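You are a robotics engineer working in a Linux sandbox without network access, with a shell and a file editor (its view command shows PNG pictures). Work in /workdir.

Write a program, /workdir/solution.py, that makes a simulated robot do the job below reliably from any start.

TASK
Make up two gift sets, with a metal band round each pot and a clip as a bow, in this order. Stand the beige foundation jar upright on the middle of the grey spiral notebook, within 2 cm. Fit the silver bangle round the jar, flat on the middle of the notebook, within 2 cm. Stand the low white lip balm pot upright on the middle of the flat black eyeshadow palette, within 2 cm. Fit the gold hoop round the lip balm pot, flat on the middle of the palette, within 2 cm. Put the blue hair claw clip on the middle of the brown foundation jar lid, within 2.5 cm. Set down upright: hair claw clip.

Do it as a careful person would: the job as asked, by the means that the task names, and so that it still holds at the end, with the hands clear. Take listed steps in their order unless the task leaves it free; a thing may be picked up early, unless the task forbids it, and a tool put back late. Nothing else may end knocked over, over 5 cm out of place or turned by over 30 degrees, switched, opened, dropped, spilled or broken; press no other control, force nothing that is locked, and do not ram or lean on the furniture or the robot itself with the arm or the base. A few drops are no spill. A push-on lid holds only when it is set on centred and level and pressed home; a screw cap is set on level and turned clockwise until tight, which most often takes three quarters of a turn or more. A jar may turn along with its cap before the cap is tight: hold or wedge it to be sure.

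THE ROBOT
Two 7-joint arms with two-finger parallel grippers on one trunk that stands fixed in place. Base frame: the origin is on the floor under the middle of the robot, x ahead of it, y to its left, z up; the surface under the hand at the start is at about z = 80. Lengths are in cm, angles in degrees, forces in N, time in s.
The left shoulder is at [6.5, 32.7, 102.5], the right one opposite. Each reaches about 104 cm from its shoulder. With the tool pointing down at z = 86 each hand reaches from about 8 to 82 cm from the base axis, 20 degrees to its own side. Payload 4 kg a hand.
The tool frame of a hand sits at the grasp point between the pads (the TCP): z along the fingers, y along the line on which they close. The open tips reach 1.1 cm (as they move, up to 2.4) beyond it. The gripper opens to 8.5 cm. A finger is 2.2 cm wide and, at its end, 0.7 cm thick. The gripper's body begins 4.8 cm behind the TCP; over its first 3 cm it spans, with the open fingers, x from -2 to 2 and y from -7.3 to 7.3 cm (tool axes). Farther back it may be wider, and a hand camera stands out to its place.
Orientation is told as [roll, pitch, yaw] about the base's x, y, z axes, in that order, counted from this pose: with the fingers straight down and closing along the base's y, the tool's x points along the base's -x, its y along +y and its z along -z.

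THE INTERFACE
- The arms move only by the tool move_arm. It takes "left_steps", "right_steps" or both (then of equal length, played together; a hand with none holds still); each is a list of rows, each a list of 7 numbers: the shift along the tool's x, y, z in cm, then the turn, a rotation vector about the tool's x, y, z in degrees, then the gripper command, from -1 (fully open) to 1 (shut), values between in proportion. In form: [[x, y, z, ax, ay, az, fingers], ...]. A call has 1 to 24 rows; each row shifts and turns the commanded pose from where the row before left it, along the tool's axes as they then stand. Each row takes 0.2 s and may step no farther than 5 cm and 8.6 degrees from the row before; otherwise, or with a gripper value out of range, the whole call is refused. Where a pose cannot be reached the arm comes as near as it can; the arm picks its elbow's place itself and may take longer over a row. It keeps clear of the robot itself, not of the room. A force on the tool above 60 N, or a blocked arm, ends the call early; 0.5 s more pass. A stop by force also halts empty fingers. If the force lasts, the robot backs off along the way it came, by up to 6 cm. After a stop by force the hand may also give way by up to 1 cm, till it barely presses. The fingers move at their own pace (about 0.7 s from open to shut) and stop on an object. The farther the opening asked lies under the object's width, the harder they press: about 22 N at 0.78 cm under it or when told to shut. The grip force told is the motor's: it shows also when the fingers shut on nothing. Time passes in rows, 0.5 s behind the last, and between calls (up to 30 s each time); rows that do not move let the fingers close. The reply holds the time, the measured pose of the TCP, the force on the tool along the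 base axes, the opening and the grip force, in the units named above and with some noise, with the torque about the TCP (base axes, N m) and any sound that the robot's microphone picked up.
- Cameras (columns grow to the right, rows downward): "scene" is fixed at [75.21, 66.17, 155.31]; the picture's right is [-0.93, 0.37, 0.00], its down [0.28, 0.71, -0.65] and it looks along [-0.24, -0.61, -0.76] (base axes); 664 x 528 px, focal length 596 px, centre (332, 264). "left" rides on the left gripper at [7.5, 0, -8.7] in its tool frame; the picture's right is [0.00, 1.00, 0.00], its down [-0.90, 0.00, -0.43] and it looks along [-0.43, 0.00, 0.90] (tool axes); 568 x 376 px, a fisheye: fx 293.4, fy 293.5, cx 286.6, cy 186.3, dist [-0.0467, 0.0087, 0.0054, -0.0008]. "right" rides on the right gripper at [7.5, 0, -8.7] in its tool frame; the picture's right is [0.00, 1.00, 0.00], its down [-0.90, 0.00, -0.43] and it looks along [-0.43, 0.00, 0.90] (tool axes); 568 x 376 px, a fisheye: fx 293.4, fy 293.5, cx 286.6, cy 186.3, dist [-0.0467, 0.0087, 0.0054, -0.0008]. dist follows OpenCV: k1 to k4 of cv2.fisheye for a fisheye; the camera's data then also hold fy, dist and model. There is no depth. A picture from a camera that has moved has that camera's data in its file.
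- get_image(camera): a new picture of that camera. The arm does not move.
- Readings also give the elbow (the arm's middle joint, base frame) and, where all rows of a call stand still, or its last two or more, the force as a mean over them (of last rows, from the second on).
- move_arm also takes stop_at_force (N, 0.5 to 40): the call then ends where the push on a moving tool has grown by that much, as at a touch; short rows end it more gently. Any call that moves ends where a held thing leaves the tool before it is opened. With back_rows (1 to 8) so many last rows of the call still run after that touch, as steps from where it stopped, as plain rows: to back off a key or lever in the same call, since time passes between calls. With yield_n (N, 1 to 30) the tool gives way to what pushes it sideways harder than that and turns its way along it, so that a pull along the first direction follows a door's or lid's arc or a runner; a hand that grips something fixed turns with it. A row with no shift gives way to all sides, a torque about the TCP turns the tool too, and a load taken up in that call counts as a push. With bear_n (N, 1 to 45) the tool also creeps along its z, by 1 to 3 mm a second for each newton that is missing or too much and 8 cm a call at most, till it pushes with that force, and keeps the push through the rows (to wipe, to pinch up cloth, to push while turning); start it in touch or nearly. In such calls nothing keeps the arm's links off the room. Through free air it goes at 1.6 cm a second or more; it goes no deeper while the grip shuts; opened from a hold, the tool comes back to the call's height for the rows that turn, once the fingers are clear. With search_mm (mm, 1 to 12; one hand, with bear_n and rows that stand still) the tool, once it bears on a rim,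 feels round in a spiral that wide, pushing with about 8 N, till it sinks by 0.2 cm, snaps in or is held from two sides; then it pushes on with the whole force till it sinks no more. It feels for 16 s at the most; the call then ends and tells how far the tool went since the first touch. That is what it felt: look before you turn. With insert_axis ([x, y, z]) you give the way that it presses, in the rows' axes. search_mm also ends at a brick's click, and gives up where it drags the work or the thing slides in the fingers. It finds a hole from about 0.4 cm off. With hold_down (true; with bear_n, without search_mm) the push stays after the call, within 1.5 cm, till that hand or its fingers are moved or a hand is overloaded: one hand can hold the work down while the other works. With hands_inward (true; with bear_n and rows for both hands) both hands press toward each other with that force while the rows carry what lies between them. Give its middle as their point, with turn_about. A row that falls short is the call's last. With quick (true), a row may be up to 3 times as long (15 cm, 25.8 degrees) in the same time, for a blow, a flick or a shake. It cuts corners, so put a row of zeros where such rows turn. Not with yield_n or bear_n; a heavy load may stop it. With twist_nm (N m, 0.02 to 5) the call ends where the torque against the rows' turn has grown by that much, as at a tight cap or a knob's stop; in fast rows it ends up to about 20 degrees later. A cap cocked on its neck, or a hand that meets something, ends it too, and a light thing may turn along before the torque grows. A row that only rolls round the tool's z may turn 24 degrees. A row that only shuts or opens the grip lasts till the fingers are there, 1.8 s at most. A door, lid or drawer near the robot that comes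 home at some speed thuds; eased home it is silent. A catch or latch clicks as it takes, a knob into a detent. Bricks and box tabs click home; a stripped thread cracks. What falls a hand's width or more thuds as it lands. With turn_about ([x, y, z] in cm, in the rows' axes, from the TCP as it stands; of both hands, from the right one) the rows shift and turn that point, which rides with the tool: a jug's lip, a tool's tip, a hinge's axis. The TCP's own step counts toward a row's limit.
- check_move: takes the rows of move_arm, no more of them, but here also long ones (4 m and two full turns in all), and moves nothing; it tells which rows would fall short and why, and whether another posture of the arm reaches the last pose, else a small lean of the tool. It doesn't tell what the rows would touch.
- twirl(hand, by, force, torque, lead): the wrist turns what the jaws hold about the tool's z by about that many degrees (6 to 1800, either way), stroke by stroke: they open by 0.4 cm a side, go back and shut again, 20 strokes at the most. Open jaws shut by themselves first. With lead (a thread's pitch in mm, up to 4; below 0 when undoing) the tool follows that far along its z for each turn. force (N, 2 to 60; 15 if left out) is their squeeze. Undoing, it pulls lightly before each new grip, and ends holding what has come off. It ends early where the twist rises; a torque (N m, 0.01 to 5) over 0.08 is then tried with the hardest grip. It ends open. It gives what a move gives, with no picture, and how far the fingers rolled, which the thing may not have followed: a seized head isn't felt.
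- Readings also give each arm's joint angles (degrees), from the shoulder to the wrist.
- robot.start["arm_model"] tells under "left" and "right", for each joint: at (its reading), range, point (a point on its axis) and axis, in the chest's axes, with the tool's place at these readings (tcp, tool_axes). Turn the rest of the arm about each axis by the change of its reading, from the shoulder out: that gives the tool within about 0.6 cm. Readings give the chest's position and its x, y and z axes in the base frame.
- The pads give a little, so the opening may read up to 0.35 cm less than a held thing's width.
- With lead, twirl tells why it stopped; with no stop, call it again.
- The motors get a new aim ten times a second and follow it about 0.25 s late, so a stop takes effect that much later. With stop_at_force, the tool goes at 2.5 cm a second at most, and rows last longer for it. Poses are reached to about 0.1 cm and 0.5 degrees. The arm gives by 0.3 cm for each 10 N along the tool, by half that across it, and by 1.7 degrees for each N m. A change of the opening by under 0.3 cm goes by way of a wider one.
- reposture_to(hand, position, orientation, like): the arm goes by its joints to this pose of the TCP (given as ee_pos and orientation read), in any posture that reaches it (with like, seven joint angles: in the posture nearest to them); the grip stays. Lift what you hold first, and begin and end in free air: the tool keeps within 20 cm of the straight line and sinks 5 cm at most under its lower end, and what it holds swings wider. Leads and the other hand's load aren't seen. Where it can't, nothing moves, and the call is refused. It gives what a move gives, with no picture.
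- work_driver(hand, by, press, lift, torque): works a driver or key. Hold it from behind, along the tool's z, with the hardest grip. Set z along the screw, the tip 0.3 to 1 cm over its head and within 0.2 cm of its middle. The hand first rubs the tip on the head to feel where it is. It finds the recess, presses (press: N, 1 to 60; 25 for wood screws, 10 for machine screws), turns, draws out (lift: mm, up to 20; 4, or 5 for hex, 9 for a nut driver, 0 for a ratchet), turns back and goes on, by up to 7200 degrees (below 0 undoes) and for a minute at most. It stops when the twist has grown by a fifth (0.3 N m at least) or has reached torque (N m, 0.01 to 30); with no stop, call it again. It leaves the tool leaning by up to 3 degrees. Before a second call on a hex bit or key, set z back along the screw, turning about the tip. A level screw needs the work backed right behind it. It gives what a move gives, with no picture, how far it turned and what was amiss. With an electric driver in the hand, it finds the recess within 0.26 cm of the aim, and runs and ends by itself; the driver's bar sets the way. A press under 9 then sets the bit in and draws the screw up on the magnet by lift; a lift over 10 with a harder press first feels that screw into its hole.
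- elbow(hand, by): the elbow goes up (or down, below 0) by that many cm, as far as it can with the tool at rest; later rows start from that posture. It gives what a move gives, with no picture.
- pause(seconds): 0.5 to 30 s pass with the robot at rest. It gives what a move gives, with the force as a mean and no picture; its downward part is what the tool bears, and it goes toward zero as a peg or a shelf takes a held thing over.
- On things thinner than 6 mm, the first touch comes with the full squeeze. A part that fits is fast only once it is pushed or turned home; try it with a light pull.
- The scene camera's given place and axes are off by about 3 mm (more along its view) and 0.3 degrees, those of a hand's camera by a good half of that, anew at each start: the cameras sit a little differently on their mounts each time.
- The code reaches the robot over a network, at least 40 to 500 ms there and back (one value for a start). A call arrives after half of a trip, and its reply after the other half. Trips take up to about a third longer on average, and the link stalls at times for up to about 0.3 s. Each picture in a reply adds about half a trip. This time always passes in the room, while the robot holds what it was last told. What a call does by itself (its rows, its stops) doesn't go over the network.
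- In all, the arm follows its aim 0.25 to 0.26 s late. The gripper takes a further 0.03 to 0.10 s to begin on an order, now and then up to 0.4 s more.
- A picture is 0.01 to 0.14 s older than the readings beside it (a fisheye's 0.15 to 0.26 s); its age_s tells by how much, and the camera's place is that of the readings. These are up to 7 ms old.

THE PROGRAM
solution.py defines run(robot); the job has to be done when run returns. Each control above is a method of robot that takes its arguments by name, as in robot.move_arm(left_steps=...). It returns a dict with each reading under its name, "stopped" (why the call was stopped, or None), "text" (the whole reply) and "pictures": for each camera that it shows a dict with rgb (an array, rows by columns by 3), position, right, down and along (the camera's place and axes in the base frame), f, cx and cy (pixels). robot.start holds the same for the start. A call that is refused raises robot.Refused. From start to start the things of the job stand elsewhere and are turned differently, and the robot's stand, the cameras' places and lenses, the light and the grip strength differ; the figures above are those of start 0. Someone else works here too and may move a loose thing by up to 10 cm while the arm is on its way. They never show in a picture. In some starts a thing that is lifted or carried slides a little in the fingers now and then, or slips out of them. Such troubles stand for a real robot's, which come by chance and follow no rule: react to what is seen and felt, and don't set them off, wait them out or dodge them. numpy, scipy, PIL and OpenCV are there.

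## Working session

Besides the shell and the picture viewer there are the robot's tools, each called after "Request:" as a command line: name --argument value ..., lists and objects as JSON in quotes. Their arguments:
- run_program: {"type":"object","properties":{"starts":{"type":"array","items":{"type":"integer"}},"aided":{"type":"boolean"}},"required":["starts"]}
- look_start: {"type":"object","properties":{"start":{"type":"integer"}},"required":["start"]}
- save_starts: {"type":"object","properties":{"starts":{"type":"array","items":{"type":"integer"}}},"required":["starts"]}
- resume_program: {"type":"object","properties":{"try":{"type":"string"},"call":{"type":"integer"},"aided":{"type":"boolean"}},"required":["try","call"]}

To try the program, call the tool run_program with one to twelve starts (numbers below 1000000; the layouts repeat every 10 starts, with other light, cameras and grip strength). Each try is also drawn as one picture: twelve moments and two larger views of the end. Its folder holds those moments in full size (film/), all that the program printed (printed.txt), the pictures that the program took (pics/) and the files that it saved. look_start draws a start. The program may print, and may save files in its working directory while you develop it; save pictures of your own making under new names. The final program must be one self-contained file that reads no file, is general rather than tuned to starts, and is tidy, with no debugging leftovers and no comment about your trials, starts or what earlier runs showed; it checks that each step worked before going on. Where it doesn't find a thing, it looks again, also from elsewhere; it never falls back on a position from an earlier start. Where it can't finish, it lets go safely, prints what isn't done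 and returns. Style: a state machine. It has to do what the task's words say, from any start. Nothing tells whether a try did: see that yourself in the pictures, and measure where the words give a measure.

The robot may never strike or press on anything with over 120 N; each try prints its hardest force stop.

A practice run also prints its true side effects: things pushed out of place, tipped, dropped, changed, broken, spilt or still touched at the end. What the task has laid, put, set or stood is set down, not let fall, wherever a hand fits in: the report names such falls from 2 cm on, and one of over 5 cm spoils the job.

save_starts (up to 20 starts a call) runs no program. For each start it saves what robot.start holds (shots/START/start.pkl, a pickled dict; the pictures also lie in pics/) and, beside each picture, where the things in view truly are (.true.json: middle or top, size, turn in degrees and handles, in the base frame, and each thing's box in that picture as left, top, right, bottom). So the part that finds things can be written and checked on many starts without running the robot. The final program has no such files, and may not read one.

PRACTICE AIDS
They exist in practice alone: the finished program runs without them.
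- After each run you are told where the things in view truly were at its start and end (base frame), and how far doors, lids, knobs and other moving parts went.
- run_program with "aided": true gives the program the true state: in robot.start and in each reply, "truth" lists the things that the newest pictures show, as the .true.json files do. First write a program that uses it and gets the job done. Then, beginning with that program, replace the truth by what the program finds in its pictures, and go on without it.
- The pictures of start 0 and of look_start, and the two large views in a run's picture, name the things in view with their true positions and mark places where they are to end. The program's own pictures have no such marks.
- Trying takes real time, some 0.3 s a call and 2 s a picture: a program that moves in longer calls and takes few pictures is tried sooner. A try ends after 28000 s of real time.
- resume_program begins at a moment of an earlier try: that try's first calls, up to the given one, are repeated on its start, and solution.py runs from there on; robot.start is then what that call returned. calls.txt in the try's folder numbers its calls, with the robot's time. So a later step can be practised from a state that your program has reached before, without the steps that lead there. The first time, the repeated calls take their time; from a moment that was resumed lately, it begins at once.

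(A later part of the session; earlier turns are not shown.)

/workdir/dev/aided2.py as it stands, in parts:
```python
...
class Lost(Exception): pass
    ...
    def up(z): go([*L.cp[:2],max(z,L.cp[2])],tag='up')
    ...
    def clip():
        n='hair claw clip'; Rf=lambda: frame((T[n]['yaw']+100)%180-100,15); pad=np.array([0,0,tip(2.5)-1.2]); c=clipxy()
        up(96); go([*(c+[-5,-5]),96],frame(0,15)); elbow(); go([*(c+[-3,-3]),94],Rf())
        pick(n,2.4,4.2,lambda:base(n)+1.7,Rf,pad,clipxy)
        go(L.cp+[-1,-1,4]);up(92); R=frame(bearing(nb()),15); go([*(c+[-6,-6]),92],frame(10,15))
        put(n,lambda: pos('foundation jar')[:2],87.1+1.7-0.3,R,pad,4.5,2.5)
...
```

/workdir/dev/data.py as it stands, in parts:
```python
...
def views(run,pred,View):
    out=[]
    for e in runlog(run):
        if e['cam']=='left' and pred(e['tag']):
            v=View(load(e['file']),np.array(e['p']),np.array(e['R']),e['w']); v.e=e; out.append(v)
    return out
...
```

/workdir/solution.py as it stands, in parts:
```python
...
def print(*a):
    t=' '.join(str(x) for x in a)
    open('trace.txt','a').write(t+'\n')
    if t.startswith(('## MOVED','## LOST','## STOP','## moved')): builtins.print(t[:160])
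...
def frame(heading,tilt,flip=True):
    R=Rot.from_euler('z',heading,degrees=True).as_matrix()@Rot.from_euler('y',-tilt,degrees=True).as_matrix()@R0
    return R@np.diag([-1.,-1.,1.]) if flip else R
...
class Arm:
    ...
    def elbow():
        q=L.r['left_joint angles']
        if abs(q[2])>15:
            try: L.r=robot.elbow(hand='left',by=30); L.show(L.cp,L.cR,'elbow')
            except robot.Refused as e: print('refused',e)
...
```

```bash
cd /workdir; grep -h "## MOVED\|## moved" runs/00[456]*/trace.txt | cut -c1-140 | head -30; echo; grep -h "## trim" runs/00[56]*/trace.txt | head -24; echo; grep -v "^##\|trim\|grip" runs/006_start7/trace.txt | sed -e 's/F \[.*//' | cut -c1-130 | head -80
```

```text
## MOVED hoop earring [74.6, -4.9, 80.2] -> [79.4, -0.5, 80.2] 0 -166.0 -168.0
## moved at pre
## MOVED hoop earring [74.5, 0.6, 80.2] -> [78.8, 5.2, 80.2] 0 141.0 136.0
## moved at pre
## MOVED trinket box [82.6, 14.7, 82.9] -> [83.9, 15.8, 82.9] 0 157.0 154.0
## MOVED hoop earring [67.1, 13.5, 80.2] -> [64.6, 8.8, 80.2] 0 93.0 94.0
## moved at pre
## MOVED lip balm pot [55.6, 18.0, 82.6] -> [55.6, 17.3, 82.6] 0 -120.0 -120.0
## MOVED hoop earring [55.4, 17.0, 82.9] -> [55.4, 17.2, 81.7] 0 89.0 88.0

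## trim [-0.07 -0.07 -0.04] -> [0.08 0.07 0.1 ]
## trim [0.08 0.07 0.1 ] -> [-0.06 -0.1  -0.  ]
## trim [-0.11  0.09 -0.01] -> [ 0.04 -0.05  0.05]
## trim [-0.18  0.08 -0.21] -> [ 0.   -0.07  0.06]
## trim [ 0.   -0.09 -0.06] -> [ 0.01  0.07 -0.04]
## trim [-0.22 -0.08 -0.17] -> [0.03 0.   0.  ]
## trim [ 0.04 -0.07  0.1 ] -> [-0.04 -0.   -0.13]
## trim [-0.04 -0.   -0.13] -> [-0.    0.04 -0.01]
## trim [-0.08  0.   -0.07] -> [ 0.06 -0.01 -0.01]
## trim [-0.14 -0.03 -0.14] -> [ 0.07 -0.06  0.06]
## trim [ 0.07 -0.06  0.06] -> [-0.03  0.02  0.03]
## trim [-0.04 -0.13  0.08] -> [ 0.01 -0.06 -0.07]
## trim [-0.14  0.01  0.07] -> [ 0.01 -0.05 -0.04]
## trim [-0.11  0.09 -0.05] -> [0.05 0.01 0.04]
## trim [-0.1   0.02  0.01] -> [-0.01 -0.01  0.02]
## trim [-0.05 -0.02 -0.12] -> [-0.01 -0.02  0.04]
## trim [-0.1  -0.07 -0.07] -> [0.1  0.06 0.1 ]
## trim [0.1  0.06 0.1 ] -> [-0.12 -0.06 -0.04]
## trim [-0.12  0.05 -0.21] -> [-0.04 -0.01  0.07]
## trim [-0.15 -0.02  0.03] -> [ 0.03 -0.04  0.02]
## trim [-0.16  0.07 -0.02] -> [-0.02 -0.06 -0.05]
## trim [-0.21  0.03  0.03] -> [ 0.04 -0.06  0.01]
## trim [-0.03 -0.02  2.54] -> [ 0.33 -0.08  2.33]
## trim [ 0.33 -0.08  2.33] -> [-0.6  -0.75 -1.08]

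   t 2.5 at [ 27.96 -27.92 107.95] err [-0.04  0.08 -0.05] 0.3 q [  1 -12  -9 110  -2  81 171] 
   t 10.4 at [ 41.99  30.01 107.94] err [-0.01  0.01 -0.06] 0.2 q [-19 -17 -19 123  -8  37   3] 
   t 16.0 at [ 80.63  50.81 102.97] err [ 0.09 -0.03 -0.03] 0.1 q [-28  63  -5  18 -33  86  70] 
   t 19.2 at [ 71.35  41.69 102.96] err [ 0.01  0.05 -0.04] 0.3 q [-29  38  -9  68 -36  61  81] 
   t 22.4 at [ 62.1   32.5  102.95] err [-0.05  0.05 -0.05] 0.3 q [-23  20 -10 100 -43  40  78] 
   t 25.4 at [ 52.96  23.19 102.95] err [ 0.   -0.07 -0.05] 0.2 q [-11   8 -11 113 -33  34  59] 
   t 28.5 at [ 43.71  14.07 102.92] err [-0.06  0.   -0.08] 0.4 q [  2   0 -18 118 -18  34  33] 
  elbow t 30.9 at [ 43.72  14.07 102.92] err [-0.05  0.   -0.08] 0.3 q [  1   0 -18 118 -18  35  34] 
   t 33.6 at [ 69.86   6.29 101.97] err [-0.07  0.   -0.03] 0.1 q [18 34 -6 72  3 44  1] 
  up t 35.8 at [ 69.82   6.32 102.01] err [-0.11  0.03  0.01] 0.1 q [18 34 -6 72  3 44  1] 
  via t 38.3 at [62.94 29.36 97.88] err [-0.06 -0.04 -0.12] 0.1 q [-30  29 -31  95 -13  37  54] 
  hover t 41.6 at [76.18 39.52 92.55] err [-0.05  0.01 -0.05] 0.1 q [-27  65 -33  34  -2  80  83] 
  pre t 44.3 at [76.91 37.48 87.72] err [-0.05 -0.04  0.02] 0.1 q [-26  67 -32  39  -2  74  83] 
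  down t 47.5 at [76.93 37.56 84.94] err [-0.03  0.04 -0.06] 0.2 q [-26  68 -32  41  -2  71  85] 
  down t 48.5 at [76.93 37.54 84.19] err [-0.03  0.02 -0.01] 0.1 q [-26  69 -32  41  -2  70  85] 
  lift t 52.0 at [76.92 37.53 85.72] err [-0.04  0.01  0.02] 0.2 q [-26  68 -32  40  -2  71  84] 
  up t 54.9 at [76.88 37.52 92.92] err [-0.08 -0.   -0.08] 0.2 q [-25  65 -32  34  -3  80  81] 
  via t 56.6 at [64.99 29.5  92.92] err [-0.01  0.1  -0.08] 0.4 q [-31  39 -33  91 -11  37  65] 
  via t 59.5 at [52.04  1.88 93.03] err [ 0.04 -0.02  0.03] 0.3 q [ 37  23   4 111  -7  14   6] 
  high t 60.3 at [51.87  1.97 91.35] err [-0.02 -0.    0.05] 0.2 q [ 36  25   2 112  -7  11   7] 
  over t 62.8 at [51.96  1.93 87.33] err [ 0.07 -0.04  0.03] 0.2 q [ 34  30   1 115  -8   4   8] 
  lower t 66.1 at [51.91  1.97 85.29] err [ 0.02 -0.    0.49] 0.1 q [ 34  32   0 116  -8   0   8] 
   t 68.4 at [51.85  1.98 88.29] err [-0.06  0.01  0.  ] 0.0 q [ 34  28   1 114  -7   5   7] 
   t 69.5 at [50.1   3.14 93.68] err [-0.05 -0.02 -0.  ] 0.0 q [ 37  20   4 115  -6  14   6] 
  up t 72.0 at [50.1   3.11 94.02] err [-0.05 -0.05  0.02] 0.0 q [ 37  20   4 114  -6  14   6] 
   t 74.5 at [74.88 -4.64 94.06] err [-0.02 -0.04  0.06] 0.2 q [32 50  8 58 -7 41  2] 
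  hover t 76.8 at [74.98 -1.71 90.22] err [-0.08 -0.03  0.03] 0.1 q [29 50  6 65 -8 34  5] 
  pre t 79.5 at [77.01 -2.59 85.41] err [0.06 0.04 0.12] 0.2 q [29 56  5 61 -8 32  5] 
  down t 82.7 at [76.96 -2.61 82.69] err [0.01 0.02 0.1 ] 0.2 q [29 58  5 62 -8 28  5] 
  down t 83.7 at [76.95 -2.61 81.84] err [-0.    0.02  0.05] 0.2 q [29 59  5 62 -8 28  5] 
  lift t 87.9 at [76.9  -2.55 83.26] err [-0.05  0.08 -0.03] 0.2 q [29 58  5 62 -8 29  5] 
  up t 90.6 at [76.88 -2.52 90.13] err [-0.07  0.11  0.03] 0.2 q [29 53  5 58 -7 37  4] 
  high t 93.1 at [52.08  1.9  94.59] err [ 0.03  0.03 -0.  ] 0.3 q [ 38  22   5 110  -6  17   5] 
  over t 95.6 at [52.    1.85 90.57] err [-0.05 -0.02 -0.02] 0.3 q [ 36  26   3 113  -6   9   6] 
  lower t 100.6 at [52.05  1.9  83.43] err [0.   0.03 0.04] 0.4 q [ 34  34   0 116  -6  -3   6] 
   t 102.7 at [52.01  1.86 86.42] err [-0.04 -0.01  0.03] 0.3 q [ 35  31   1 115  -6   2   6] 
   t 103.8 at [50.17  3.16 91.84] err [-0.12  0.1   0.05] 0.3 q [ 37  22   3 116  -6  10   6] 
  up t 106.6 at [50.21  3.08 96.02] err [-0.08  0.02  0.02] 0.3 q [ 38  18   5 112  -5  18   4] 
  via t 109.4 at [64.97 31.46 96.13] err [-0.03  0.06  0.13] 0.1 q [-36  37 -33  91 -22  40  77] 
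  elbow t 111.3 at [64.95 31.43 96.08] err [-0.05  0.03  0.08] 0.1 q [-18  32  -3  92 -46  48  94] 
  hover t 114.1 at [74.19 35.84 90.97] err [-0.1   0.02  0.07] 0.4 q [-20  60  -4  45 -34  80 101] 
  pre t 116.8 at [74.89 33.4  86.4 ] err [-0.04 -0.04  0.15] 0.3 q [-18  63  -5  48 -35  73 102] 
  down t 120.0 at [74.93 33.48 83.59] err [0.   0.04 0.04] 0.2 q [-18  65  -6  49 -35  71 104] 
  down t 121.0 at [74.93 33.47 82.81] err [0.   0.03 0.06] 0.3 q [-18  65  -6  49 -35  70 105] 
  lift t 124.6 at [74.92 33.47 84.31] err [-0.01  0.03  0.06] 0.4 q [-18  64  -6  49 -35  72 104] 
   t 127.1 at [72.88 35.48 87.35] err [-0.05  0.04  0.1 ] 0.2 q [-20  60  -4  52 -36  74 105] 
  up t 128.2 at [72.86 35.41 91.03] err [-0.07 -0.03  0.03] 0.3 q [-20  58  -4  50 -35  77 102] 
  via t 129.8 at [64.95 29.27 91.03] err [-0.05 -0.13  0.03] 0.1 q [-20  41  -8  86 -42  53 105] 
  via t 131.3 at [59.32 19.77 91.06] err [ 0.02 -0.03  0.06] 0.3 q [-13  36 -11  98 -45  45 107] 
  high t 132.1 at [59.03 20.41 90.32] err [-0.04 -0.01  0.07] 0.1 q [-14  36 -11  99 -45  45 108] 
  over t 134.7 at [59.05 20.48 86.31] err [-0.02  0.06  0.06] 0.1 q [-16  41 -13 100 -47  40 113] 
  lower t 137.9 at [59.1  20.44 84.33] err [0.03 0.02 0.58] 0.2 q [-15  43 -13 101 -49  38 116] 
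   t 140.1 at [58.98 20.41 87.39] err [-0.12 -0.03  0.06] 0.1 q [-15  39 -12 100 -47  41 112] 
   t 141.3 at [58.23 22.7  92.51] err [-0.03 -0.05  0.03] 0.2 q [-17  34 -11  99 -44  49 108] 
  up t 143.8 at [58.19 22.68 93.96] err [-0.07 -0.07 -0.04] 0.1 q [-16  32 -10  98 -43  50 106] 
   t 146.8 at [64.39 10.45 94.05] err [-0.11 -0.05  0.05] 0.3 q [ 47  38  44  86 -38  47  25] 
  elbow t 148.3 at [64.4  10.53 94.  ] err [-0.1   0.03  0.  ] 0.3 q [ 39  35  29  86 -24  42  16] 
  hover t 151.3 at [65.21 12.88 90.81] err [-0.08 -0.03 -0.02] 0.3 q [ 34  37  26  88 -27  38  20] 
  pre t 154.0 at [66.67 12.46 85.53] err [-0.04  0.03 -0.09] 0.3 q [ 32  43  22  88 -29  32  22] 
  down t 157.2 at [66.68 12.41 82.84] err [-0.03 -0.02 -0.08] 0.3 q [ 31  45  20  89 -30  29  24] 
  down t 158.2 at [66.63 12.55 82.16] err [-0.08  0.12  0.04] 0.3 q [ 30  45  20  89 -31  28  24] 
  lift t 162.0 at [66.67 12.48 83.63] err [-0.04  0.05  0.01] 0.3 q [ 31  44  21  89 -30  30  23] 
   t 167.0 at [ 66.63  12.43 100.  ] err [-0.08  0.    0.  ] 0.3 q [ 34  33  27  76 -21  53  14] 
  up t 169.6 at [66.62 12.42 99.94] err [-0.09 -0.01 -0.06] 0.3 q [ 34  34  27  76 -21  53  14] 
   t 170.8 at [64.82 11.21 93.99] err [-0.08  0.11 -0.01] 0.2 q [ 37  35  27  85 -23  42  15] 
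  elbow t 172.2 at [64.86 11.14 93.91] err [-0.04  0.04 -0.09] 0.2 q [ 30  34  16  84 -13  41   7] 
  hover t 174.4 at [65.58 13.45 90.81] err [-0.11 -0.04 -0.02] 0.2 q [ 26  36  14  87 -14  36  11] 
  pre t 177.1 at [67.08 13.1  85.61] err [-0.03  0.07 -0.01] 0.2 q [ 25  42  12  87 -16  30  12] 
  down t 180.3 at [67.05 13.08 82.93] err [-0.06  0.05  0.01] 0.2 q [ 24  44  10  88 -16  27  13] 
  down t 181.3 at [66.99 13.04 82.11] err [-0.12  0.01 -0.01] 0.2 q [ 24  45  10  88 -16  26  13] 
  lift t 185.1 at [66.99 13.03 83.73] err [-0.12 -0.    0.11] 0.2 q [ 24  44  11  88 -16  28  12] 
   t 189.9 at [ 66.95  13.05 100.07] err [-0.16  0.02  0.07] 0.2 q [ 26  32  14  75 -11  52   7] 
  up t 192.5 at [ 66.97  13.04 100.03] err [-0.14  0.01  0.03] 0.2 q [ 26  33  14  75 -11  52   7] 
   t 193.8 at [64.94 11.5  93.93] err [-0.16  0.   -0.07] 0.2 q [ 29  34  14  85 -11  41   6] 
  hover t 195.9 at [65.77 13.9  90.81] err [-0.11  0.01 -0.02] 0.2 q [ 25  36  12  87 -12  36  10] 
  pre t 198.7 at [67.22 13.5  85.65] err [-0.09  0.07  0.03] 0.2 q [ 24  42  10  87 -14  30  10] 
   t 201.3 at [67.1  13.42 91.66] err [-0.21 -0.01  0.04] 0.1 q [ 25  37  13  83 -13  39  10] 
  hover t 204.1 at [63.24  9.31 90.83] err [-0.18  0.02  0.  ] 0.1 q [ 30  35  12  89 -12  35  10] 
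  pre t 206.9 at [64.73  8.81 85.58] err [-0.08  0.09 -0.04] 0.2 q [ 28  41  10  88 -14  29  11] 
  down t 210.2 at [64.76  8.77 82.87] err [-0.05  0.05 -0.05] 0.2 q [ 27  44   8  90 -14  26  12] 
```

```bash
mkdir -p /workdir/dev/src && cd /workdir/dev/src && cat > a_base.py <<'E'
"""Makes up two gift sets: each a pot on a flat base with a metal band round it, and a clip.

The left arm does the work. Its hand camera finds the table, maps what stands on it and finds
the things of the job. A state machine then takes each step through finding, gripping, carrying,
putting and checking. Lengths are in cm, angles in degrees, places in the robot's base frame.
"""
import copy
import itertools
from collections import Counter, namedtuple
from enum import Enum, auto

import cv2
import numpy as np
from scipy import ndimage, sparse
from scipy.spatial.transform import Rotation

UP = np.array([0.0, 0.0, 1.0])
TABLE = 80.0


# ---------------------------------------------------------------------------- geometry

def ramp(x, low, high):
    """0 at low, 1 at high, straight in between and flat beyond."""
    return np.clip((x - low) / (high - low), 0, 1)


def sin(angle):
    return np.sin(np.radians(angle))


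def cos(angle):
    return np.cos(np.radians(angle))


def toward(heading):
    return np.array([cos(heading), sin(heading), 0.0])


def bearing(vector):
    return np.degrees(np.arctan2(vector[..., 1], vector[..., 0]))


def apart(a, b):
    """The distance between points as seen from above."""
    return np.linalg.norm((a - b)[..., :2], axis=-1)


def at_height(point, z):
    return np.array([point[0], point[1], z])


def lattice(centre, half, step, axes=np.eye(3)):
    """A grid of points round centre, in the plane of the first two rows of axes."""
    a, b = (np.arange(-round(h / step), round(h / step) + 1) * step
            for h in np.broadcast_to(half, 2))
    return (centre + a[:, None, None] * axes[0] + b[None, :, None] * axes[1]).astype(np.float32)


def box_points(box, step):
    """Points on the faces of a box (x0, x1, y0, y1, z0, z1)."""
    low, high = np.array(box[::2]), np.array(box[1::2])
    lines = [np.linspace(a, b, int(np.ceil((b - a) / step)) + 1) for a, b in zip(low, high)]
    points = np.stack(np.meshgrid(*lines, indexing='ij'), -1).reshape(-1, 3)
    return points[((points == low) | (points == high)).any(1)]


# ---------------------------------------------------------------------------- the things
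# A colour is told from a pixel's lightness and its red and blue excess over green.

def maroon(light, red, blue):
    return (ramp(red, 0.08, 0.25) * ramp(light, 0.65, 0.45) * ramp(blue, -0.25, -0.1)
            * ramp(blue - 0.4 * red, 0.08, 0.0))


def white(light, red, blue):
    return ramp(light, 0.6, 0.8) * ramp(np.hypot(red, blue), 0.14, 0.07)


def pale_blue(light, red, blue):
    return (ramp(blue, 0.08, 0.15) * ramp(red - 0.1 * blue, 0.04, -0.01)
            * ramp(red, -0.25, -0.15) * ramp(light, 0.2, 0.3))


def slate(light, red, blue):
    return (ramp(blue - red, 0.03, 0.07) * ramp(blue - red, 0.25, 0.17) * ramp(red, 0.04, 0.01)
            * ramp(light, 0.25, 0.35) * ramp(light, 0.92, 0.82))


def black(light, red, blue):
    return ramp(light, 0.5, 0.28) * ramp(np.hypot(red, blue), 0.25, 0.12)


def gold(light, red, blue):
    return ramp(red - blue, 0.06, 0.25) * ramp(blue, -0.02, -0.08)


def silver(light, red, blue):
    return ramp(np.hypot(red, blue), 0.14, 0.07) * ramp(light, 0.97, 0.85)


# face: the height of the outline that is seen; blind: the share of an outline's score that does
# not hang on colour (for glare); sure: the least score of a sighting; rim: what sticks out round
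# the outline.
Looks = namedtuple('Looks', 'colour face blind sure rim', defaults=[0.0])
# opening: of the fingers before the grip; depth: of the grip behind the fingertips;
# gap: between the fingertips and what the thing stands on; tilts: of the hand, best first.
Grip = namedtuple('Grip', 'opening depth gap tilts')


class Thing(namedtuple('Thing', 'name form length width height looks grip', defaults=[None])):
    """A thing of the job. Its place is the middle of its foot; its length lies along its yaw."""

    @property
    def round(self):
        return self.form in ('pot', 'band')

    @property
    def radius(self):
        return self.width / 2 if self.round else np.hypot(self.length, self.width) / 2

    def outside(self, offsets, yaw):
        """How far points, given from the middle, lie outside the outline."""
        x, y = offsets[..., 0], offsets[..., 1]
        if self.round:
            return np.hypot(x, y) - self.radius
        return np.maximum(abs(x * cos(yaw) + y * sin(yaw)) - self.length / 2,
                          abs(y * cos(yaw) - x * sin(yaw)) - self.width / 2)

    def hull(self, yaw):
        """Points round the foot and the top, given from the middle of the foot."""
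        rays = np.array([toward(angle) for angle in range(0, 360, 10)])
        if self.round:
            foot = rays * self.radius
        else:
            scale = np.maximum(abs(rays @ toward(yaw)) / self.length,
                               abs(rays @ toward(yaw + 90)) / self.width)
            foot = rays / (2 * scale[:, None])
        return np.vstack([foot, foot + self.height * UP])


NOTEBOOK = Thing('spiral notebook', 'mat', 22.2, 17.1, 1.1, Looks(slate, 1.1, 0.2, 0.2, 1.1))
PALETTE = Thing('eyeshadow palette', 'mat', 11.0, 7.0, 1.5, Looks(black, 1.4, 0.2, 0.2, 0.2))
JAR = Thing('foundation jar', 'pot', 4.7, 4.7, 6.0, Looks(maroon, 5.9, 0.5, 0.25),
            Grip(6.0, 1.9, 1.8, (32, 38, 26, 20, 44)))
POT = Thing('lip balm pot', 'pot', 4.5, 4.5, 2.6, Looks(white, 2.5, 0.0, 0.2),
            Grip(5.6, 1.1, 0.35, (38, 32, 26, 20, 44)))
BANGLE = Thing('bangle', 'band', 7.4, 7.4, 0.5, Looks(silver, 0.25, 0.4, 0.25),
               Grip(8.5, 0.0, 0.0, (0, 5, 10, 15, 20, 25, 30, 35, 40)))
HOOP = Thing('hoop', 'band', 6.0, 6.0, 0.3, Looks(gold, 0.15, 0.4, 0.25),
             Grip(7.2, 0.0, 0.0, (0, 5, 10, 15, 20, 25, 30, 35, 40)))
CLIP = Thing('hair claw clip', 'clip', 4.1, 2.4, 3.2, Looks(pale_blue, 2.0, 0.0, 0.3),
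             Grip(4.2, 1.2, 0.3, (15, 22, 8, 30, 38)))
THINGS = (NOTEBOOK, PALETTE, BANGLE, HOOP, JAR, CLIP, POT)

# host: what the thing goes on or round; seat: what it rests on; within: of the seat's middle.
Step = namedtuple('Step', 'thing host seat within words')
STEPS = (Step(JAR, NOTEBOOK, NOTEBOOK, 1.4, 'stand the foundation jar on the notebook'),
         Step(BANGLE, JAR, NOTEBOOK, 1.7, 'fit the bangle round the jar'),
         Step(POT, PALETTE, PALETTE, 1.4, 'stand the lip balm pot on the palette'),
         Step(HOOP, POT, PALETTE, 1.7, 'fit the hoop round the lip balm pot'),
         Step(CLIP, JAR, JAR, 1.5, 'put the hair claw clip on the lid of the jar'))

Place = namedtuple('Place', 'foot yaw score', defaults=[0.0, 0.0])


# ---------------------------------------------------------------------------- the hand

SHOULDER = np.array([6.5, 32.7, 102.5])
UPPER_ARM, FOREARM, WRIST_TO_TCP = 42.1, 31.4, 31.0
WIDEST = 8.5
CAMERA = np.array([7.5, 0.0, -8.7])
PALM = (-1.9, 1.9, -2.6, 2.6, -9.0, -4.8)
BULK = ((-3.8, 3.8, -3.8, 3.8, -14.0, -8.5), (-4.5, 4.5, -4.5, 4.5, -36.0, -14.0),
        (-5.4, -3.2, -1.5, 1.5, -12.2, -8.5), (3.7, 9.8, -1.3, 1.3, -11.8, -8.4),
        (3.7, 8.0, -4.5, 4.5, -16.5, -13.7))


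def tip_depth(opening):
    """How far the fingertips reach beyond the TCP; they swing forward as they shut."""
    return np.sqrt(5.75 ** 2 - (opening / 2 - 0.55) ** 2) - 3.32


def finger_boxes(opening):
    y, z = opening / 2, tip_depth(opening)
    one = [(-1.1, 1.1, y, y + 0.85, z - 1.9, z),
           (-1.1, 1.1, y, y + 1.3, z - 3.8, z - 1.9),
           (-1.9, 1.9, y + 0.4, y + 3.1, z - 5.6, z - 3.8),
           (-1.9, 1.9, 0.5 * y + 1.0, max(y + 3.1, 6.3), -9.0, z - 5.6)]
    return one + [(x0, x1, -y1, -y0, z0, z1) for x0, x1, y0, y1, z0, z1 in one] + [PALM]


def hand_points(opening):
    """Points all over the hand, its camera and the wrist, in the tool frame."""
    return np.vstack([box_points(box, 0.6) for box in finger_boxes(opening)]
                     + [box_points(box, 1.1) for box in BULK])


class Stance(namedtuple('Stance', 'position heading tilt')):
    """A pose of the hand: the fingers point down, tilted toward the heading, camera in front."""

    @property
    def axes(self):
        ahead = toward(self.heading)
        x = cos(self.tilt) * ahead + sin(self.tilt) * UP
        z = sin(self.tilt) * ahead - cos(self.tilt) * UP
        return np.column_stack([x, np.cross(z, x), z])

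    @classmethod
    def bringing(cls, offset, point, heading, tilt):
        """The stance that brings a point of the tool frame to a point of the room."""
        return cls(point - cls(None, heading, tilt).axes @ offset, heading, tilt)

    def moved(self, by):
        return self._replace(position=self.position + by)

    def placed(self, points):
        return self.position + points @ self.axes.T

    def strain(self):
        """A cost for being near the end of the reach or of the wrist's range."""
        along = self.axes[:, 2]
        line = self.position - WRIST_TO_TCP * along - SHOULDER
        span = np.linalg.norm(line, axis=-1)
        corner = (FOREARM ** 2 + span ** 2 - UPPER_ARM ** 2) / (2 * FOREARM * span)
        slope = np.degrees(np.arcsin(line[..., 2] / span) - np.arccos(np.clip(corner, -1, 1)))
        turn = self.heading - bearing(line)
        bend = np.degrees(np.arccos(cos(slope) * cos(turn) * sin(self.tilt)
                                    - sin(slope) * cos(self.tilt)))
        return (ramp(span, 68, 71.5) + 20 * np.maximum(span - 71.5, 0) + 20 * ramp(span, 31, 26)
                + ramp(bend, 25, 5) + 20 * ramp(bend, 100, 115) + 20 * ramp(abs(turn), 120, 160))
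E
cat > b_see.py <<'E'


# ---------------------------------------------------------------------------- seeing

def blur(image, sigma):
    return cv2.GaussianBlur(image, (0, 0), sigma)


def shades(rgb):
    light = rgb.mean(-1)
    red, blue = ((rgb[..., k] - rgb[..., 1]) / (light + 0.03) for k in (0, 2))
    return light, red, blue


class View:
    """A white-balanced picture of the hand camera; `clear` marks what nothing known hides."""

    def __init__(self, picture, stance, opening):
        self.stance, self.opening = stance, opening
        self.origin = np.array(picture['position'], np.float32)
        self.axes = np.array([picture[key] for key in ('right', 'down', 'along')], np.float32)
        self.focal = np.array([picture['f'], picture['fy']], np.float32)
        self.centre = np.array([picture['cx'], picture['cy']], np.float32)
        self.distortion = [float(k) for k in picture['dist']]
        rgb = np.asarray(picture['rgb'], np.float32) / 255
        rows, columns = np.indices(rgb.shape[:2])
        self.clear = np.hypot(columns - self.centre[0], rows - self.centre[1]) < self.focal[0]
        fingers = [stance.placed(box_points(box, 1.0)) for box in finger_boxes(opening)]
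        self.clear = self.without(fingers).clear
        pixels = rgb[self.clear]
        light = pixels.mean(1)
        level = np.percentile(light, 90)
        plain = (pixels.max(1) < 0.98) & (light > 0.7 * level) & (np.ptp(pixels, 1) < 0.15 * light)
        cast = np.median(pixels[plain] / light[plain, None], 0) if plain.sum() > 500 else 1
        self.rgb = np.minimum(rgb / (cast * level), 1).astype(np.float32)

    def pixel(self, points):
        rays = (np.asarray(points, np.float32) - self.origin) @ self.axes.T
        off_axis = np.hypot(rays[..., 0], rays[..., 1]) + 1e-6
        angle = np.minimum(np.arctan2(off_axis, rays[..., 2]), 1.5)
        bent = angle + sum(k * angle ** (3 + 2 * n) for n, k in enumerate(self.distortion))
        return self.centre + self.focal * rays[..., :2] * (bent / off_axis)[..., None]

    def sample(self, image, points):
        pixels = self.pixel(points)
        return cv2.remap(image.astype(np.float32), pixels[..., 0], pixels[..., 1], cv2.INTER_LINEAR)

    def without(self, shapes):
        """This view with convex shapes, each given by points, masked out."""
        hidden = np.zeros(self.clear.shape, np.uint8)
        for shape in shapes:
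            outline = cv2.convexHull(np.round(self.pixel(shape)).astype(np.int32))
            cv2.fillConvexPoly(hidden, outline, 1)
        view = copy.copy(self)
        view.clear = self.clear & (cv2.dilate(hidden, np.ones((7, 7), np.uint8)) == 0)
        return view

    def correct(self, offset):
        """Shifts the camera on its mount by an offset in the tool frame."""
        self.origin = (self.origin + self.stance.axes @ offset).astype(np.float32)

    def bare_table(self, strict=False):
        """The pixels of large, even, white patches; if strict, of the largest alone."""
        light, red, blue = shades(blur(self.rgb, 0.8))
        dimmest, steepest = (0.68, 0.012) if strict else (0.62, 0.03)
        mask = (self.clear & (light > dimmest) & (np.hypot(red, blue) < 0.06)
                & (np.hypot(*np.gradient(light)) < steepest))
        labels, _ = ndimage.label(ndimage.binary_opening(mask, np.ones((3, 3))))
        areas = np.bincount(labels.ravel())
        areas[0] = 0
        return (areas >= max(300, areas.max() if strict else 0))[labels]


def camera_offset(views):
    """How the camera sits off its given place, from where it shows the fingers' edges."""
    across_sight = np.array([[0.79, 0, 0.61], [0, 1, 0]])
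    offsets = lattice(np.zeros(3), 0.5, 0.02, across_sight).reshape(-1, 1, 3)
    contrast = 0
    for view in views:
        y, z = view.opening / 2, tip_depth(view.opening)
        edges = []
        for side in (1, -1):
            edges += [(x, side * y, z, 0, -side, 0) for x in np.linspace(-0.9, 0.6, 6)]
            edges += [(-1.1, side * y, z - d, 0, -side, 0) for d in np.linspace(0.4, 2.5, 4)]
            edges += [(1.1, side * (y + d), z - 0.2, 1, 0, 0) for d in np.linspace(0.2, 0.6, 6)]
        points, outward = np.hsplit(np.array(edges), 2)
        beside, finger = (view.sample(view.rgb.mean(-1), view.stance.placed(points + d - offsets))
                          for d in (0.05 * outward, -0.05 * outward))
        contrast = contrast + np.maximum(beside - finger, 0).mean(1)
    weights = np.maximum(contrast - 0.93 * contrast.max(), 0)
    return weights @ offsets[:, 0] / weights.sum()


def evidence(views, points, step, colour):
    """What views show on a lattice: two fields of edge direction, the colour, and what is seen."""
    total = np.zeros(points.shape[:2] + (4,), np.float32)
    for view in views:
        distance = np.linalg.norm(points - view.origin, axis=-1)
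        clear = (view.sample(view.clear, points) > 0.99).astype(np.float32)
        weight = cv2.erode(clear, np.ones((3, 3))) * (30 / distance) ** 2
        if not weight.any():
            continue
        grain = float(np.median(distance[weight > 0]) / view.focal[0])
        image = view.sample(blur(view.rgb, max(0.5, 0.4 * step / grain)), points)
        sigma = max(grain / step, 0.7)
        gx, gy = np.gradient(blur(image, sigma), axis=(0, 1))
        straight, slanted, energy = (blur(product.sum(-1), 0.7) for product in
                                     (gx * gx - gy * gy, 2 * gx * gy, gx * gx + gy * gy))
        size = 2 * round(2.5 * sigma) + 1
        energy = cv2.dilate(energy, np.ones((size, size))) + 3 * (0.008 / sigma) ** 2
        fields = (straight / energy, slanted / energy, colour(*shades(image)), clear)
        total += np.dstack(fields) * weight[..., None]
    return [total[..., k] / (total[..., 3] + 1e-6) for k in range(4)]


def match(thing, fields, step, yaw):
    """For each point of a lattice, how well the evidence fits the thing with its middle there."""
    straight, slanted, colour, seen = fields
    distance = thing.outside(lattice(np.zeros(3), thing.radius + 1.3, step), yaw)
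    nx, ny = np.gradient(distance / step)

    def line(at):
        return np.exp(-0.5 * ((distance - at) / (0.6 * step)) ** 2)

    def total(field, kernel):
        return cv2.filter2D(field, -1, kernel.astype(np.float32), borderType=cv2.BORDER_CONSTANT)

    def count(kernel):
        return np.maximum(total(seen, kernel), 0.4 * kernel.sum())

    if thing.form == 'band':
        wire = thing.height
        rim = line(0.04) + line(-wire - 0.04)
        inner, outer = line(-wire / 2), line(0.5) + line(-wire - 0.5)
    else:
        rim, inner, outer = line(0), distance < 0, (distance > 0.2) & (distance < 1.2)
    inside, outside = (total(colour, kernel) / count(kernel) for kernel in (inner, outer))
    if thing.form == 'clip':
        return inside - outside
    edge = total(straight, rim * (nx * nx - ny * ny)) + total(slanted, rim * 2 * nx * ny)
    edge, blind = edge / count(rim), thing.looks.blind
    if thing.form == 'band':
        return edge * (blind + (1 - blind) * ramp(inside - outside, 0, 0.5))
    return edge * (blind + (1 - blind) * inside) + 0.2 * (inside - outside)


def best_match(thing, views, centre, half, step, yaws, allowed=None, axes=np.eye(3)):
    """The place, within half of centre, at which the thing fits the views best."""
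    face = thing.looks.face * axes[2]
    points = lattice(centre + face, half + thing.radius + 1.3, step, axes)
    border = int((thing.radius + 1.3) / step)
    valid = np.zeros(points.shape[:2], bool)
    valid[border:-border, border:-border] = True
    if allowed:
        valid &= allowed(points)
    best = Place(centre, yaws[0], -1.0)
    if valid.any():
        fields = evidence(views, points, step, thing.looks.colour)
        for yaw in yaws:
            scores = np.where(valid, match(thing, fields, step, yaw), -1)
            peak = np.unravel_index(scores.argmax(), scores.shape)
            if scores[peak] > best.score:
                best = Place(at_height(points[peak], centre[2] + face[2]) - face if axes[2, 2] == 1
                             else points[peak] - face, yaw, float(scores[peak]))
    return best


def locate(thing, views, centre, half, allowed=None, yaw=None):
    """Finds a thing that stands at the height of centre: first coarsely, then finely."""
    coarse, fine, turn = (0.4, 0.15, 4) if thing.form == 'mat' else (0.15, 0.05, 12)
    if thing.round:
        yaws, nudges = [yaw or 0], np.zeros(1)
    else:
        yaws = np.arange(0, 180, turn) if yaw is None else yaw + turn * np.arange(-2, 3)
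        nudges = turn * np.linspace(-0.75, 0.75, 7)
    rough = best_match(thing, views, centre, half, coarse, yaws, allowed)
    if rough.score <= 0:
        return rough
    return best_match(thing, views, rough.foot, 3 * coarse, fine, rough.yaw + nudges)


def clasp_direction(band, views, foot):
    """The direction from a band's middle to the one spot where its wire looks different."""
    rays = np.array([toward(angle) for angle in range(0, 360, 2)])
    radii = band.radius - band.height / 2 + np.linspace(-1, 1, 15) * (band.height / 2 + 0.15)
    points = foot + band.looks.face * UP + rays[:, None] * radii[:, None]
    oddness = 0
    for view in views:
        strip = view.sample(view.rgb, points)
        before, after = (strip - np.roll(strip, shift, 0) for shift in (6, -6))
        odd = np.maximum(np.minimum(before, after), 0) - np.minimum(np.maximum(before, after), 0)
        clear = ndimage.minimum_filter1d(view.sample(view.clear, points).min(1), 13, mode='wrap')
        oddness = oddness + ndimage.uniform_filter1d(odd.mean((1, 2)), 3, mode='wrap') * clear
    return 2.0 * np.argmax(oddness)
E
cat > c_world.py <<'E'


# ---------------------------------------------------------------------------- the table

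CELL = 0.4
GRID = lattice(np.array([65.0, 15.0, TABLE]), (50, 60), CELL)
UNKNOWN = TABLE + 45
MARGINS = np.array([0.0, 0.4, 0.8, 1.2, 2.0])
MARGIN_WEIGHTS = np.array([1.0, 0.4, 0.15, 0.06, 0.02])


def cell(points):
    index = np.round((points[..., :2] - GRID[0, 0, :2]) / CELL).astype(np.int32)
    return tuple(np.clip(index[..., k], 0, GRID.shape[k] - 1) for k in (0, 1))


def widened(heights, margin):
    reach = round(margin / CELL)
    disc = np.hypot(*np.mgrid[-reach:reach + 1, -reach:reach + 1]) <= reach + 0.3
    return cv2.dilate(heights, disc.astype(np.uint8))


class Table:
    """The table top as a rectangle; `heading` points from its front edge to its back."""

    def __init__(self, views):
        bare = np.any([view.sample(view.bare_table(strict=True), GRID) > 0.9 for view in views], 0)
        labels, patches = ndimage.label(bare)
        if not patches:
            raise Setback('no table is in sight')
        points = GRID[labels == 1 + np.argmax(np.bincount(labels.ravel())[1:])]

        def front_length(heading):
            depth = (points - SHOULDER) @ toward(heading)
            front = np.percentile(depth, 0.2)
            return np.sum(depth < front + 1) * (front > 15)

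        self.heading = max(np.arange(-90, 90, 0.5), key=front_length)
        self.axes = np.array([toward(self.heading + 90), toward(self.heading)])
        self.low, self.high = np.percentile(points @ self.axes.T, (0.1, 99.9), 0)

    def point(self, along, back):
        """The point so far from the right end and so far behind the front edge."""
        return (self.low + (along, back)) @ self.axes + TABLE * UP

    def inset(self, points):
        """How far points lie inside the edges."""
        spots = points @ self.axes.T
        return np.minimum(spots - self.low, self.high - spots).min(-1)

    def open_air(self, points):
        """Whether points lie on the robot's side of the table or close beside its ends."""
        back = points @ self.axes[1]
        inset = self.inset(points)
        return (back < self.low[1] + 1) | ((inset < 1) & (inset > -8) & (back < self.high[1] - 4))


class World:
    """What is known: the table, how high its clutter may stand, and where the things are."""

    def __init__(self, table):
        self.table = table
        self.clutter = np.where(table.open_air(GRID), TABLE, UNKNOWN).astype(np.float32)
        self.places = {}

    def carve(self, view):
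        """Lowers the clutter wherever the view sees past it to the bare table."""
        cells = np.argwhere((self.clutter > TABLE) & (self.table.inset(GRID) > 0))
        levels = np.arange(0, min(36, view.origin[2] - TABLE - 5), 0.5, dtype=np.float32)
        points = GRID[tuple(cells.T)][:, None] + levels[:, None] * UP.astype(np.float32)
        stretch = (view.origin[2] - TABLE) / (view.origin[2] - points[..., 2:])
        hits = view.origin + (points - view.origin) * stretch
        bare = view.bare_table()
        free = np.vstack([view.sample(bare, part) for part in np.array_split(points, 4)]) > 0.5
        free &= self.table.inset(hits) > 0
        lowest = np.where(free.any(1), TABLE + levels[free.argmax(1)], UNKNOWN)
        self.clutter[tuple(cells.T)] = np.minimum(self.clutter[tuple(cells.T)], lowest)

    def outside(self, thing, points):
        place = self.places[thing]
        return thing.outside(points - place.foot, place.yaw)

    def note(self, thing, place):
        self.places[thing] = place
        self.clutter[self.outside(thing, GRID) < thing.looks.rim + 0.7] = TABLE

    def top(self, thing):
        return self.places[thing].foot + thing.height * UP

    def hull(self, thing):
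        place = self.places[thing]
        return place.foot + thing.hull(place.yaw)

    def heights(self, without=()):
        """The height of all that stands about, but for the things named."""
        clutter = ndimage.grey_opening(self.clutter, 3)
        heights = np.where(clutter > TABLE + 1, clutter + 0.5, clutter)
        tall = widened(np.where(clutter > TABLE + 12, clutter + 3, TABLE).astype(np.float32), 0.8)
        heights = np.maximum(heights, tall)
        for thing in set(self.places) - set(without):
            covered = self.outside(thing, GRID) < thing.looks.rim + 0.05
            heights[covered] = np.maximum(heights[covered], self.top(thing)[2])
        return heights.astype(np.float32)

    def crowding(self, without=()):
        """A cost function for points that reach into things or into the margins round them."""
        heights = self.heights(without)
        layers = np.dstack([widened(heights, margin) for margin in MARGINS])

        def cost(points):
            depth = np.clip(layers[cell(points)] - points[:, 2:] - 0.1, 0, 1)
            return np.sqrt(depth.sum(0)) @ MARGIN_WEIGHTS

        return cost

    # -- finding

    def seats(self, thing):
        """The heights at which a thing may stand, each with a test for where it may."""
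        others = [other for other in self.places if other is not thing]

        def on_table(points):
            free = self.table.inset(points) > 0
            for other in others:
                free &= self.outside(other, points) > 0
            return free

        yield TABLE, on_table
        for other in others:
            if thing.form != 'mat' and (other.form == 'mat' or (other, thing) == (JAR, CLIP)):
                yield self.top(other)[2], lambda points, seat=other: self.outside(seat, points) < 0

    def unhidden(self, thing, views):
        """The views without the solid things that may stand before this one."""
        solids = [self.hull(other) for other in self.places
                  if other is not thing and other.form in ('pot', 'clip')
                  and self.top(other)[2] > self.top(thing)[2]]
        return [view.without(solids) for view in views]

    def search(self, thing, views, centre, half):
        """Notes the best sighting of a thing round centre, if it is good enough."""
        best = max((locate(thing, views, at_height(centre, z), half, allowed)
                    for z, allowed in self.seats(thing)), key=lambda place: place.score)
        return self.accept(thing, best)

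    def confirm(self, thing, views):
        """Notes the exact place of a thing, if it still is about where it was."""
        last = self.places[thing]
        return self.accept(thing, locate(thing, self.unhidden(thing, views), last.foot, 1.2,
                                         yaw=last.yaw))

    def accept(self, thing, place):
        if place.score >= thing.looks.sure:
            self.note(thing, place)
        return place.score >= thing.looks.sure

    def track(self, thing, views):
        """Finds a thing where it was, or else near there."""
        return self.confirm(thing, views) or self.search(thing, views, self.places[thing].foot, 13)

    def done(self, step):
        if not all(thing in self.places for thing in (step.thing, step.host, step.seat)):
            return False
        foot, middle = self.places[step.thing].foot, self.top(step.seat)
        return (abs(foot[2] - middle[2]) < 0.1 and apart(foot, middle) < step.within
                and apart(foot, self.top(step.host)) < step.within)

    # -- planning

    def viewpoint(self, point, height, opening, heading, used):
        """A free stance from which the camera looks down on a point, away from the used places."""
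        crowding, heights, hand = self.crowding(), self.heights(), hand_points(opening)
        ahead = bearing(point - SHOULDER)

        def cost(stance):
            camera = stance.placed(CAMERA)
            sight = np.linspace(at_height(point, point[2] + 7), camera, 30)
            return (5 * crowding(stance.moved(-2 * UP).placed(hand)) + stance.strain()
                    + 3 * np.any(heights[cell(sight)] > sight[:, 2])
                    + 0.05 * abs(apart(camera, point) - 3) + 0.004 * abs(stance.heading - heading)
                    + sum(2 * ramp(apart(camera, other), 9, 3) for other in used))

        return min((Stance.bringing(CAMERA, point + height * UP - back * toward(ahead + turn),
                                    ahead + turn, tilt)
                    for turn in range(-75, 76, 15) for tilt in (30, 40) for back in (3, 8, 14, 22)),
                   key=cost)

    def grasp(self, thing):
        """The best stance in which to grip a thing, and its cost."""
        place, grip = self.places[thing], thing.grip
        crowding, hand = self.crowding([thing]), hand_points(grip.opening)
        ahead = bearing(place.foot - SHOULDER)
        # A band is gripped across two flats of its twelve-sided wire, a clip across its jaws.
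        first, pitch = {'band': (place.yaw + 15, 30), 'clip': (place.yaw, 180)}.get(thing.form, (0, 5))
        headings = ahead + (first - ahead) % pitch + np.arange(-180, 180, pitch)

        def cost(stance):
            return (crowding(stance.placed(hand)) + stance.strain() + stance.moved(4 * UP).strain()
                    + 0.1 * grip.tilts.index(stance.tilt) + 0.003 * abs(stance.heading - ahead))

        best = min((grasp_stance(thing, place.foot, heading, tilt)
                    for heading in headings for tilt in grip.tilts), key=cost)
        return best, cost(best)

    def setting(self, hold, foot, heading, without):
        """The best stance in which to set the held thing's foot down at a point."""
        crowding, hand = self.crowding(without), hand_points(hold.thing.grip.opening)
        ahead = bearing(foot - SHOULDER)
        return min((Stance.bringing(hold.foot, foot, ahead + turn, hold.tilt)
                    for turn in range(-120, 121, 5)),
                   key=lambda stance: crowding(stance.placed(hand)) + stance.strain()
                   + 0.003 * abs(stance.heading - heading))

    def free_spot(self, thing, near):
        """A roomy point of the table, close to near."""
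        bare = (self.heights([thing]) <= TABLE) & (self.table.inset(GRID) > 0)
        room = ndimage.distance_transform_edt(bare) * CELL - thing.radius
        cost = (apart(GRID, near) + 100 * ramp(room, 4, 0)
                + 5 * np.maximum(apart(GRID, SHOULDER) - 68, 0))
        return GRID[np.unravel_index(cost.argmin(), cost.shape)].astype(float)

    def route(self, start, goal, body, load=None):
        """Stances from above start to above goal that keep the body's points clear of all else.

        A load is carried low and away from the table's edge, so that a slip does little harm.
        """
        heights = self.heights([load])
        layers = np.dstack([widened(heights, 0.4), widened(heights, 2.0)])
        spacing = 3 * CELL
        shift = np.round((goal.position - start.position)[:2] / spacing).astype(int)
        middle = start.position + spacing * np.append(shift // 2, 0)
        spots = lattice(middle, (abs(shift) // 2 + 11) * spacing, spacing)
        turns = int(np.ceil(max(abs(goal.heading - start.heading), abs(goal.tilt - start.tilt)) / 8))
        attitudes = np.linspace(start[1:], goal[1:], turns + 1)
        lowest = TABLE if load else min(start.position[2], goal.position[2])
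        levels, prices = [], []
        for heading, tilt in attitudes:
            points = underside(body @ Stance(None, heading, tilt).axes.T)
            floors = (layers[cell(spots[:, :, None] + points)] - points[:, 2:]).max(2)
            narrow, wide = floors[..., 0], floors[..., 1]
            level = np.maximum(np.minimum(wide, narrow + 3) + 1.2, lowest)
            raised = Stance(np.dstack([spots[..., :2], level]), heading, tilt)
            price = (1 + 0.2 * np.maximum(wide - lowest, 0) + raised.strain()
                     + 100 * ramp(level, TABLE + 25, TABLE + 30))
            levels.append(level)
            prices.append(price + (4 * ramp(self.table.inset(spots), 5, 0) if load else 0))
        levels, first = np.array(levels), np.array(spots.shape[:2]) // 2 - shift // 2
        nodes = cheapest_path(np.array(prices), levels, (0, *first), (turns, *(first + shift)))
        along = ndimage.maximum_filter1d(levels[tuple(nodes.T)], 5, mode='nearest')
        if along.max() > TABLE + 30:
            raise Setback('there is no free way for the hand')
        way = [Stance(at_height(spots[i, j], z), *attitudes[k]) for (k, i, j), z in zip(nodes, along)]
        return way[:-1:2] + [goal._replace(position=at_height(goal.position, along[-1]))]


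def grasp_stance(thing, foot, heading, tilt):
    """The stance in which the open fingers stand ready to shut on a thing."""
    grip, tip = thing.grip, tip_depth(thing.width)
    if thing.form == 'band':
        # Only the lower corners of tilted fingertips reach down to the wire.
        middle = np.clip(0.08 * cos(tilt) / max(sin(tilt), 0.01), 0.3, 1.1) - 1.1
        stance = Stance.bringing(np.array([middle, 0, tip]), foot, heading, tilt)
        tip = tip_depth(grip.opening)
    else:
        stance = Stance.bringing(np.array([0, 0, tip - grip.depth]), foot, heading, tilt)
    z = foot[2] + grip.gap + tip * cos(tilt) + 1.1 * sin(tilt)
    return stance._replace(position=at_height(stance.position, z))


def underside(points):
    """Of points, the lowest over each small square of the table."""
    points = points[np.argsort(points[:, 2])]
    _, first = np.unique(np.round(points[:, :2] / 0.8), axis=0, return_index=True)
    return points[first].astype(np.float32)


def cheapest_path(prices, levels, first, last):
    """The indices of the cheapest way through a lattice of (attitude, x, y) nodes."""
    index = np.arange(prices.size).reshape(prices.shape)
    edges = []
    for move in itertools.product((0, 1), (-1, 0, 1), (-1, 0, 1)):
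        here, there = (tuple(slice(max(0, sign * m), n + min(0, sign * m))
                             for m, n in zip(move, prices.shape)) for sign in (-1, 1))
        cost = (np.linalg.norm(move) * (prices[here] + prices[there]) / 2
                + abs(levels[here] - levels[there]))
        edges.append([cost.ravel(), index[here].ravel(), index[there].ravel()])
    costs, sources, targets = map(np.concatenate, zip(*edges))
    graph = sparse.csr_matrix((costs, (sources, targets)), (index.size, index.size))
    _, before = sparse.csgraph.dijkstra(graph, indices=index[first], return_predecessors=True)
    nodes = [index[last]]
    while nodes[-1] != index[first]:
        nodes.append(before[nodes[-1]])
    return np.column_stack(np.unravel_index(nodes[::-1], prices.shape))
E
cat > d_job.py <<'E'


# ---------------------------------------------------------------------------- the arm

FINGERS_DOWN = np.diag([-1.0, 1.0, -1.0])
HOME = Stance(np.array([42.0, 30.0, 108.0]), 0.0, 35.0)
HOME_JOINTS = [0, 10, 0, 90, 0, 60, 0]
RIGHT_REST = np.array([28.0, -28.0, 108.0])

# foot: the thing's foot in the tool frame; tilt: of the hand when the thing is level;
# yaw: the thing's, from the hand's heading; width: the fingers' opening on it.
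Hold = namedtuple('Hold', 'thing foot tilt yaw width')


class Setback(Exception):
    """Something did not go as planned."""


class Arm:
    """One arm: turns poses into rows and keeps the newest readings."""

    def __init__(self, robot, side):
        self.robot, self.side = robot, side
        self.readings = robot.start
        self.opening = WIDEST
        self.aim = self.pose

    def read(self, name):
        return self.readings[f'{self.side}_{name}']

    @property
    def pose(self):
        turn = Rotation.from_euler('xyz', self.read('orientation'), degrees=True)
        return np.array(self.read('ee_pos')), turn.as_matrix() @ FINGERS_DOWN

    @property
    def stance(self):
        position, axes = self.pose
        heading = bearing(np.cross(UP, axes[:, 1]))
        return Stance(position, heading, np.degrees(np.arctan2(axes[2, 0], -axes[2, 2])))

    def row(self, shift=(0, 0, 0), turn=(0, 0, 0)):
        return [float(value) for value in (*shift, *turn, 1 - 2 * self.opening / WIDEST)]

    def send(self, rows, **options):
        """Plays rows; returns why they were stopped, if they were."""
        for first in range(0, len(rows), 24):
            steps = {f'{self.side}_steps': rows[first:first + 24]}
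            self.readings = self.robot.move_arm(**steps, **options)
            if self.readings['stopped']:
                break
        if self.readings['stopped'] or np.linalg.norm(self.pose[0] - self.aim[0]) > 0.8:
            self.aim = self.pose
        return self.readings['stopped']

    def play(self, poses, pace, **options):
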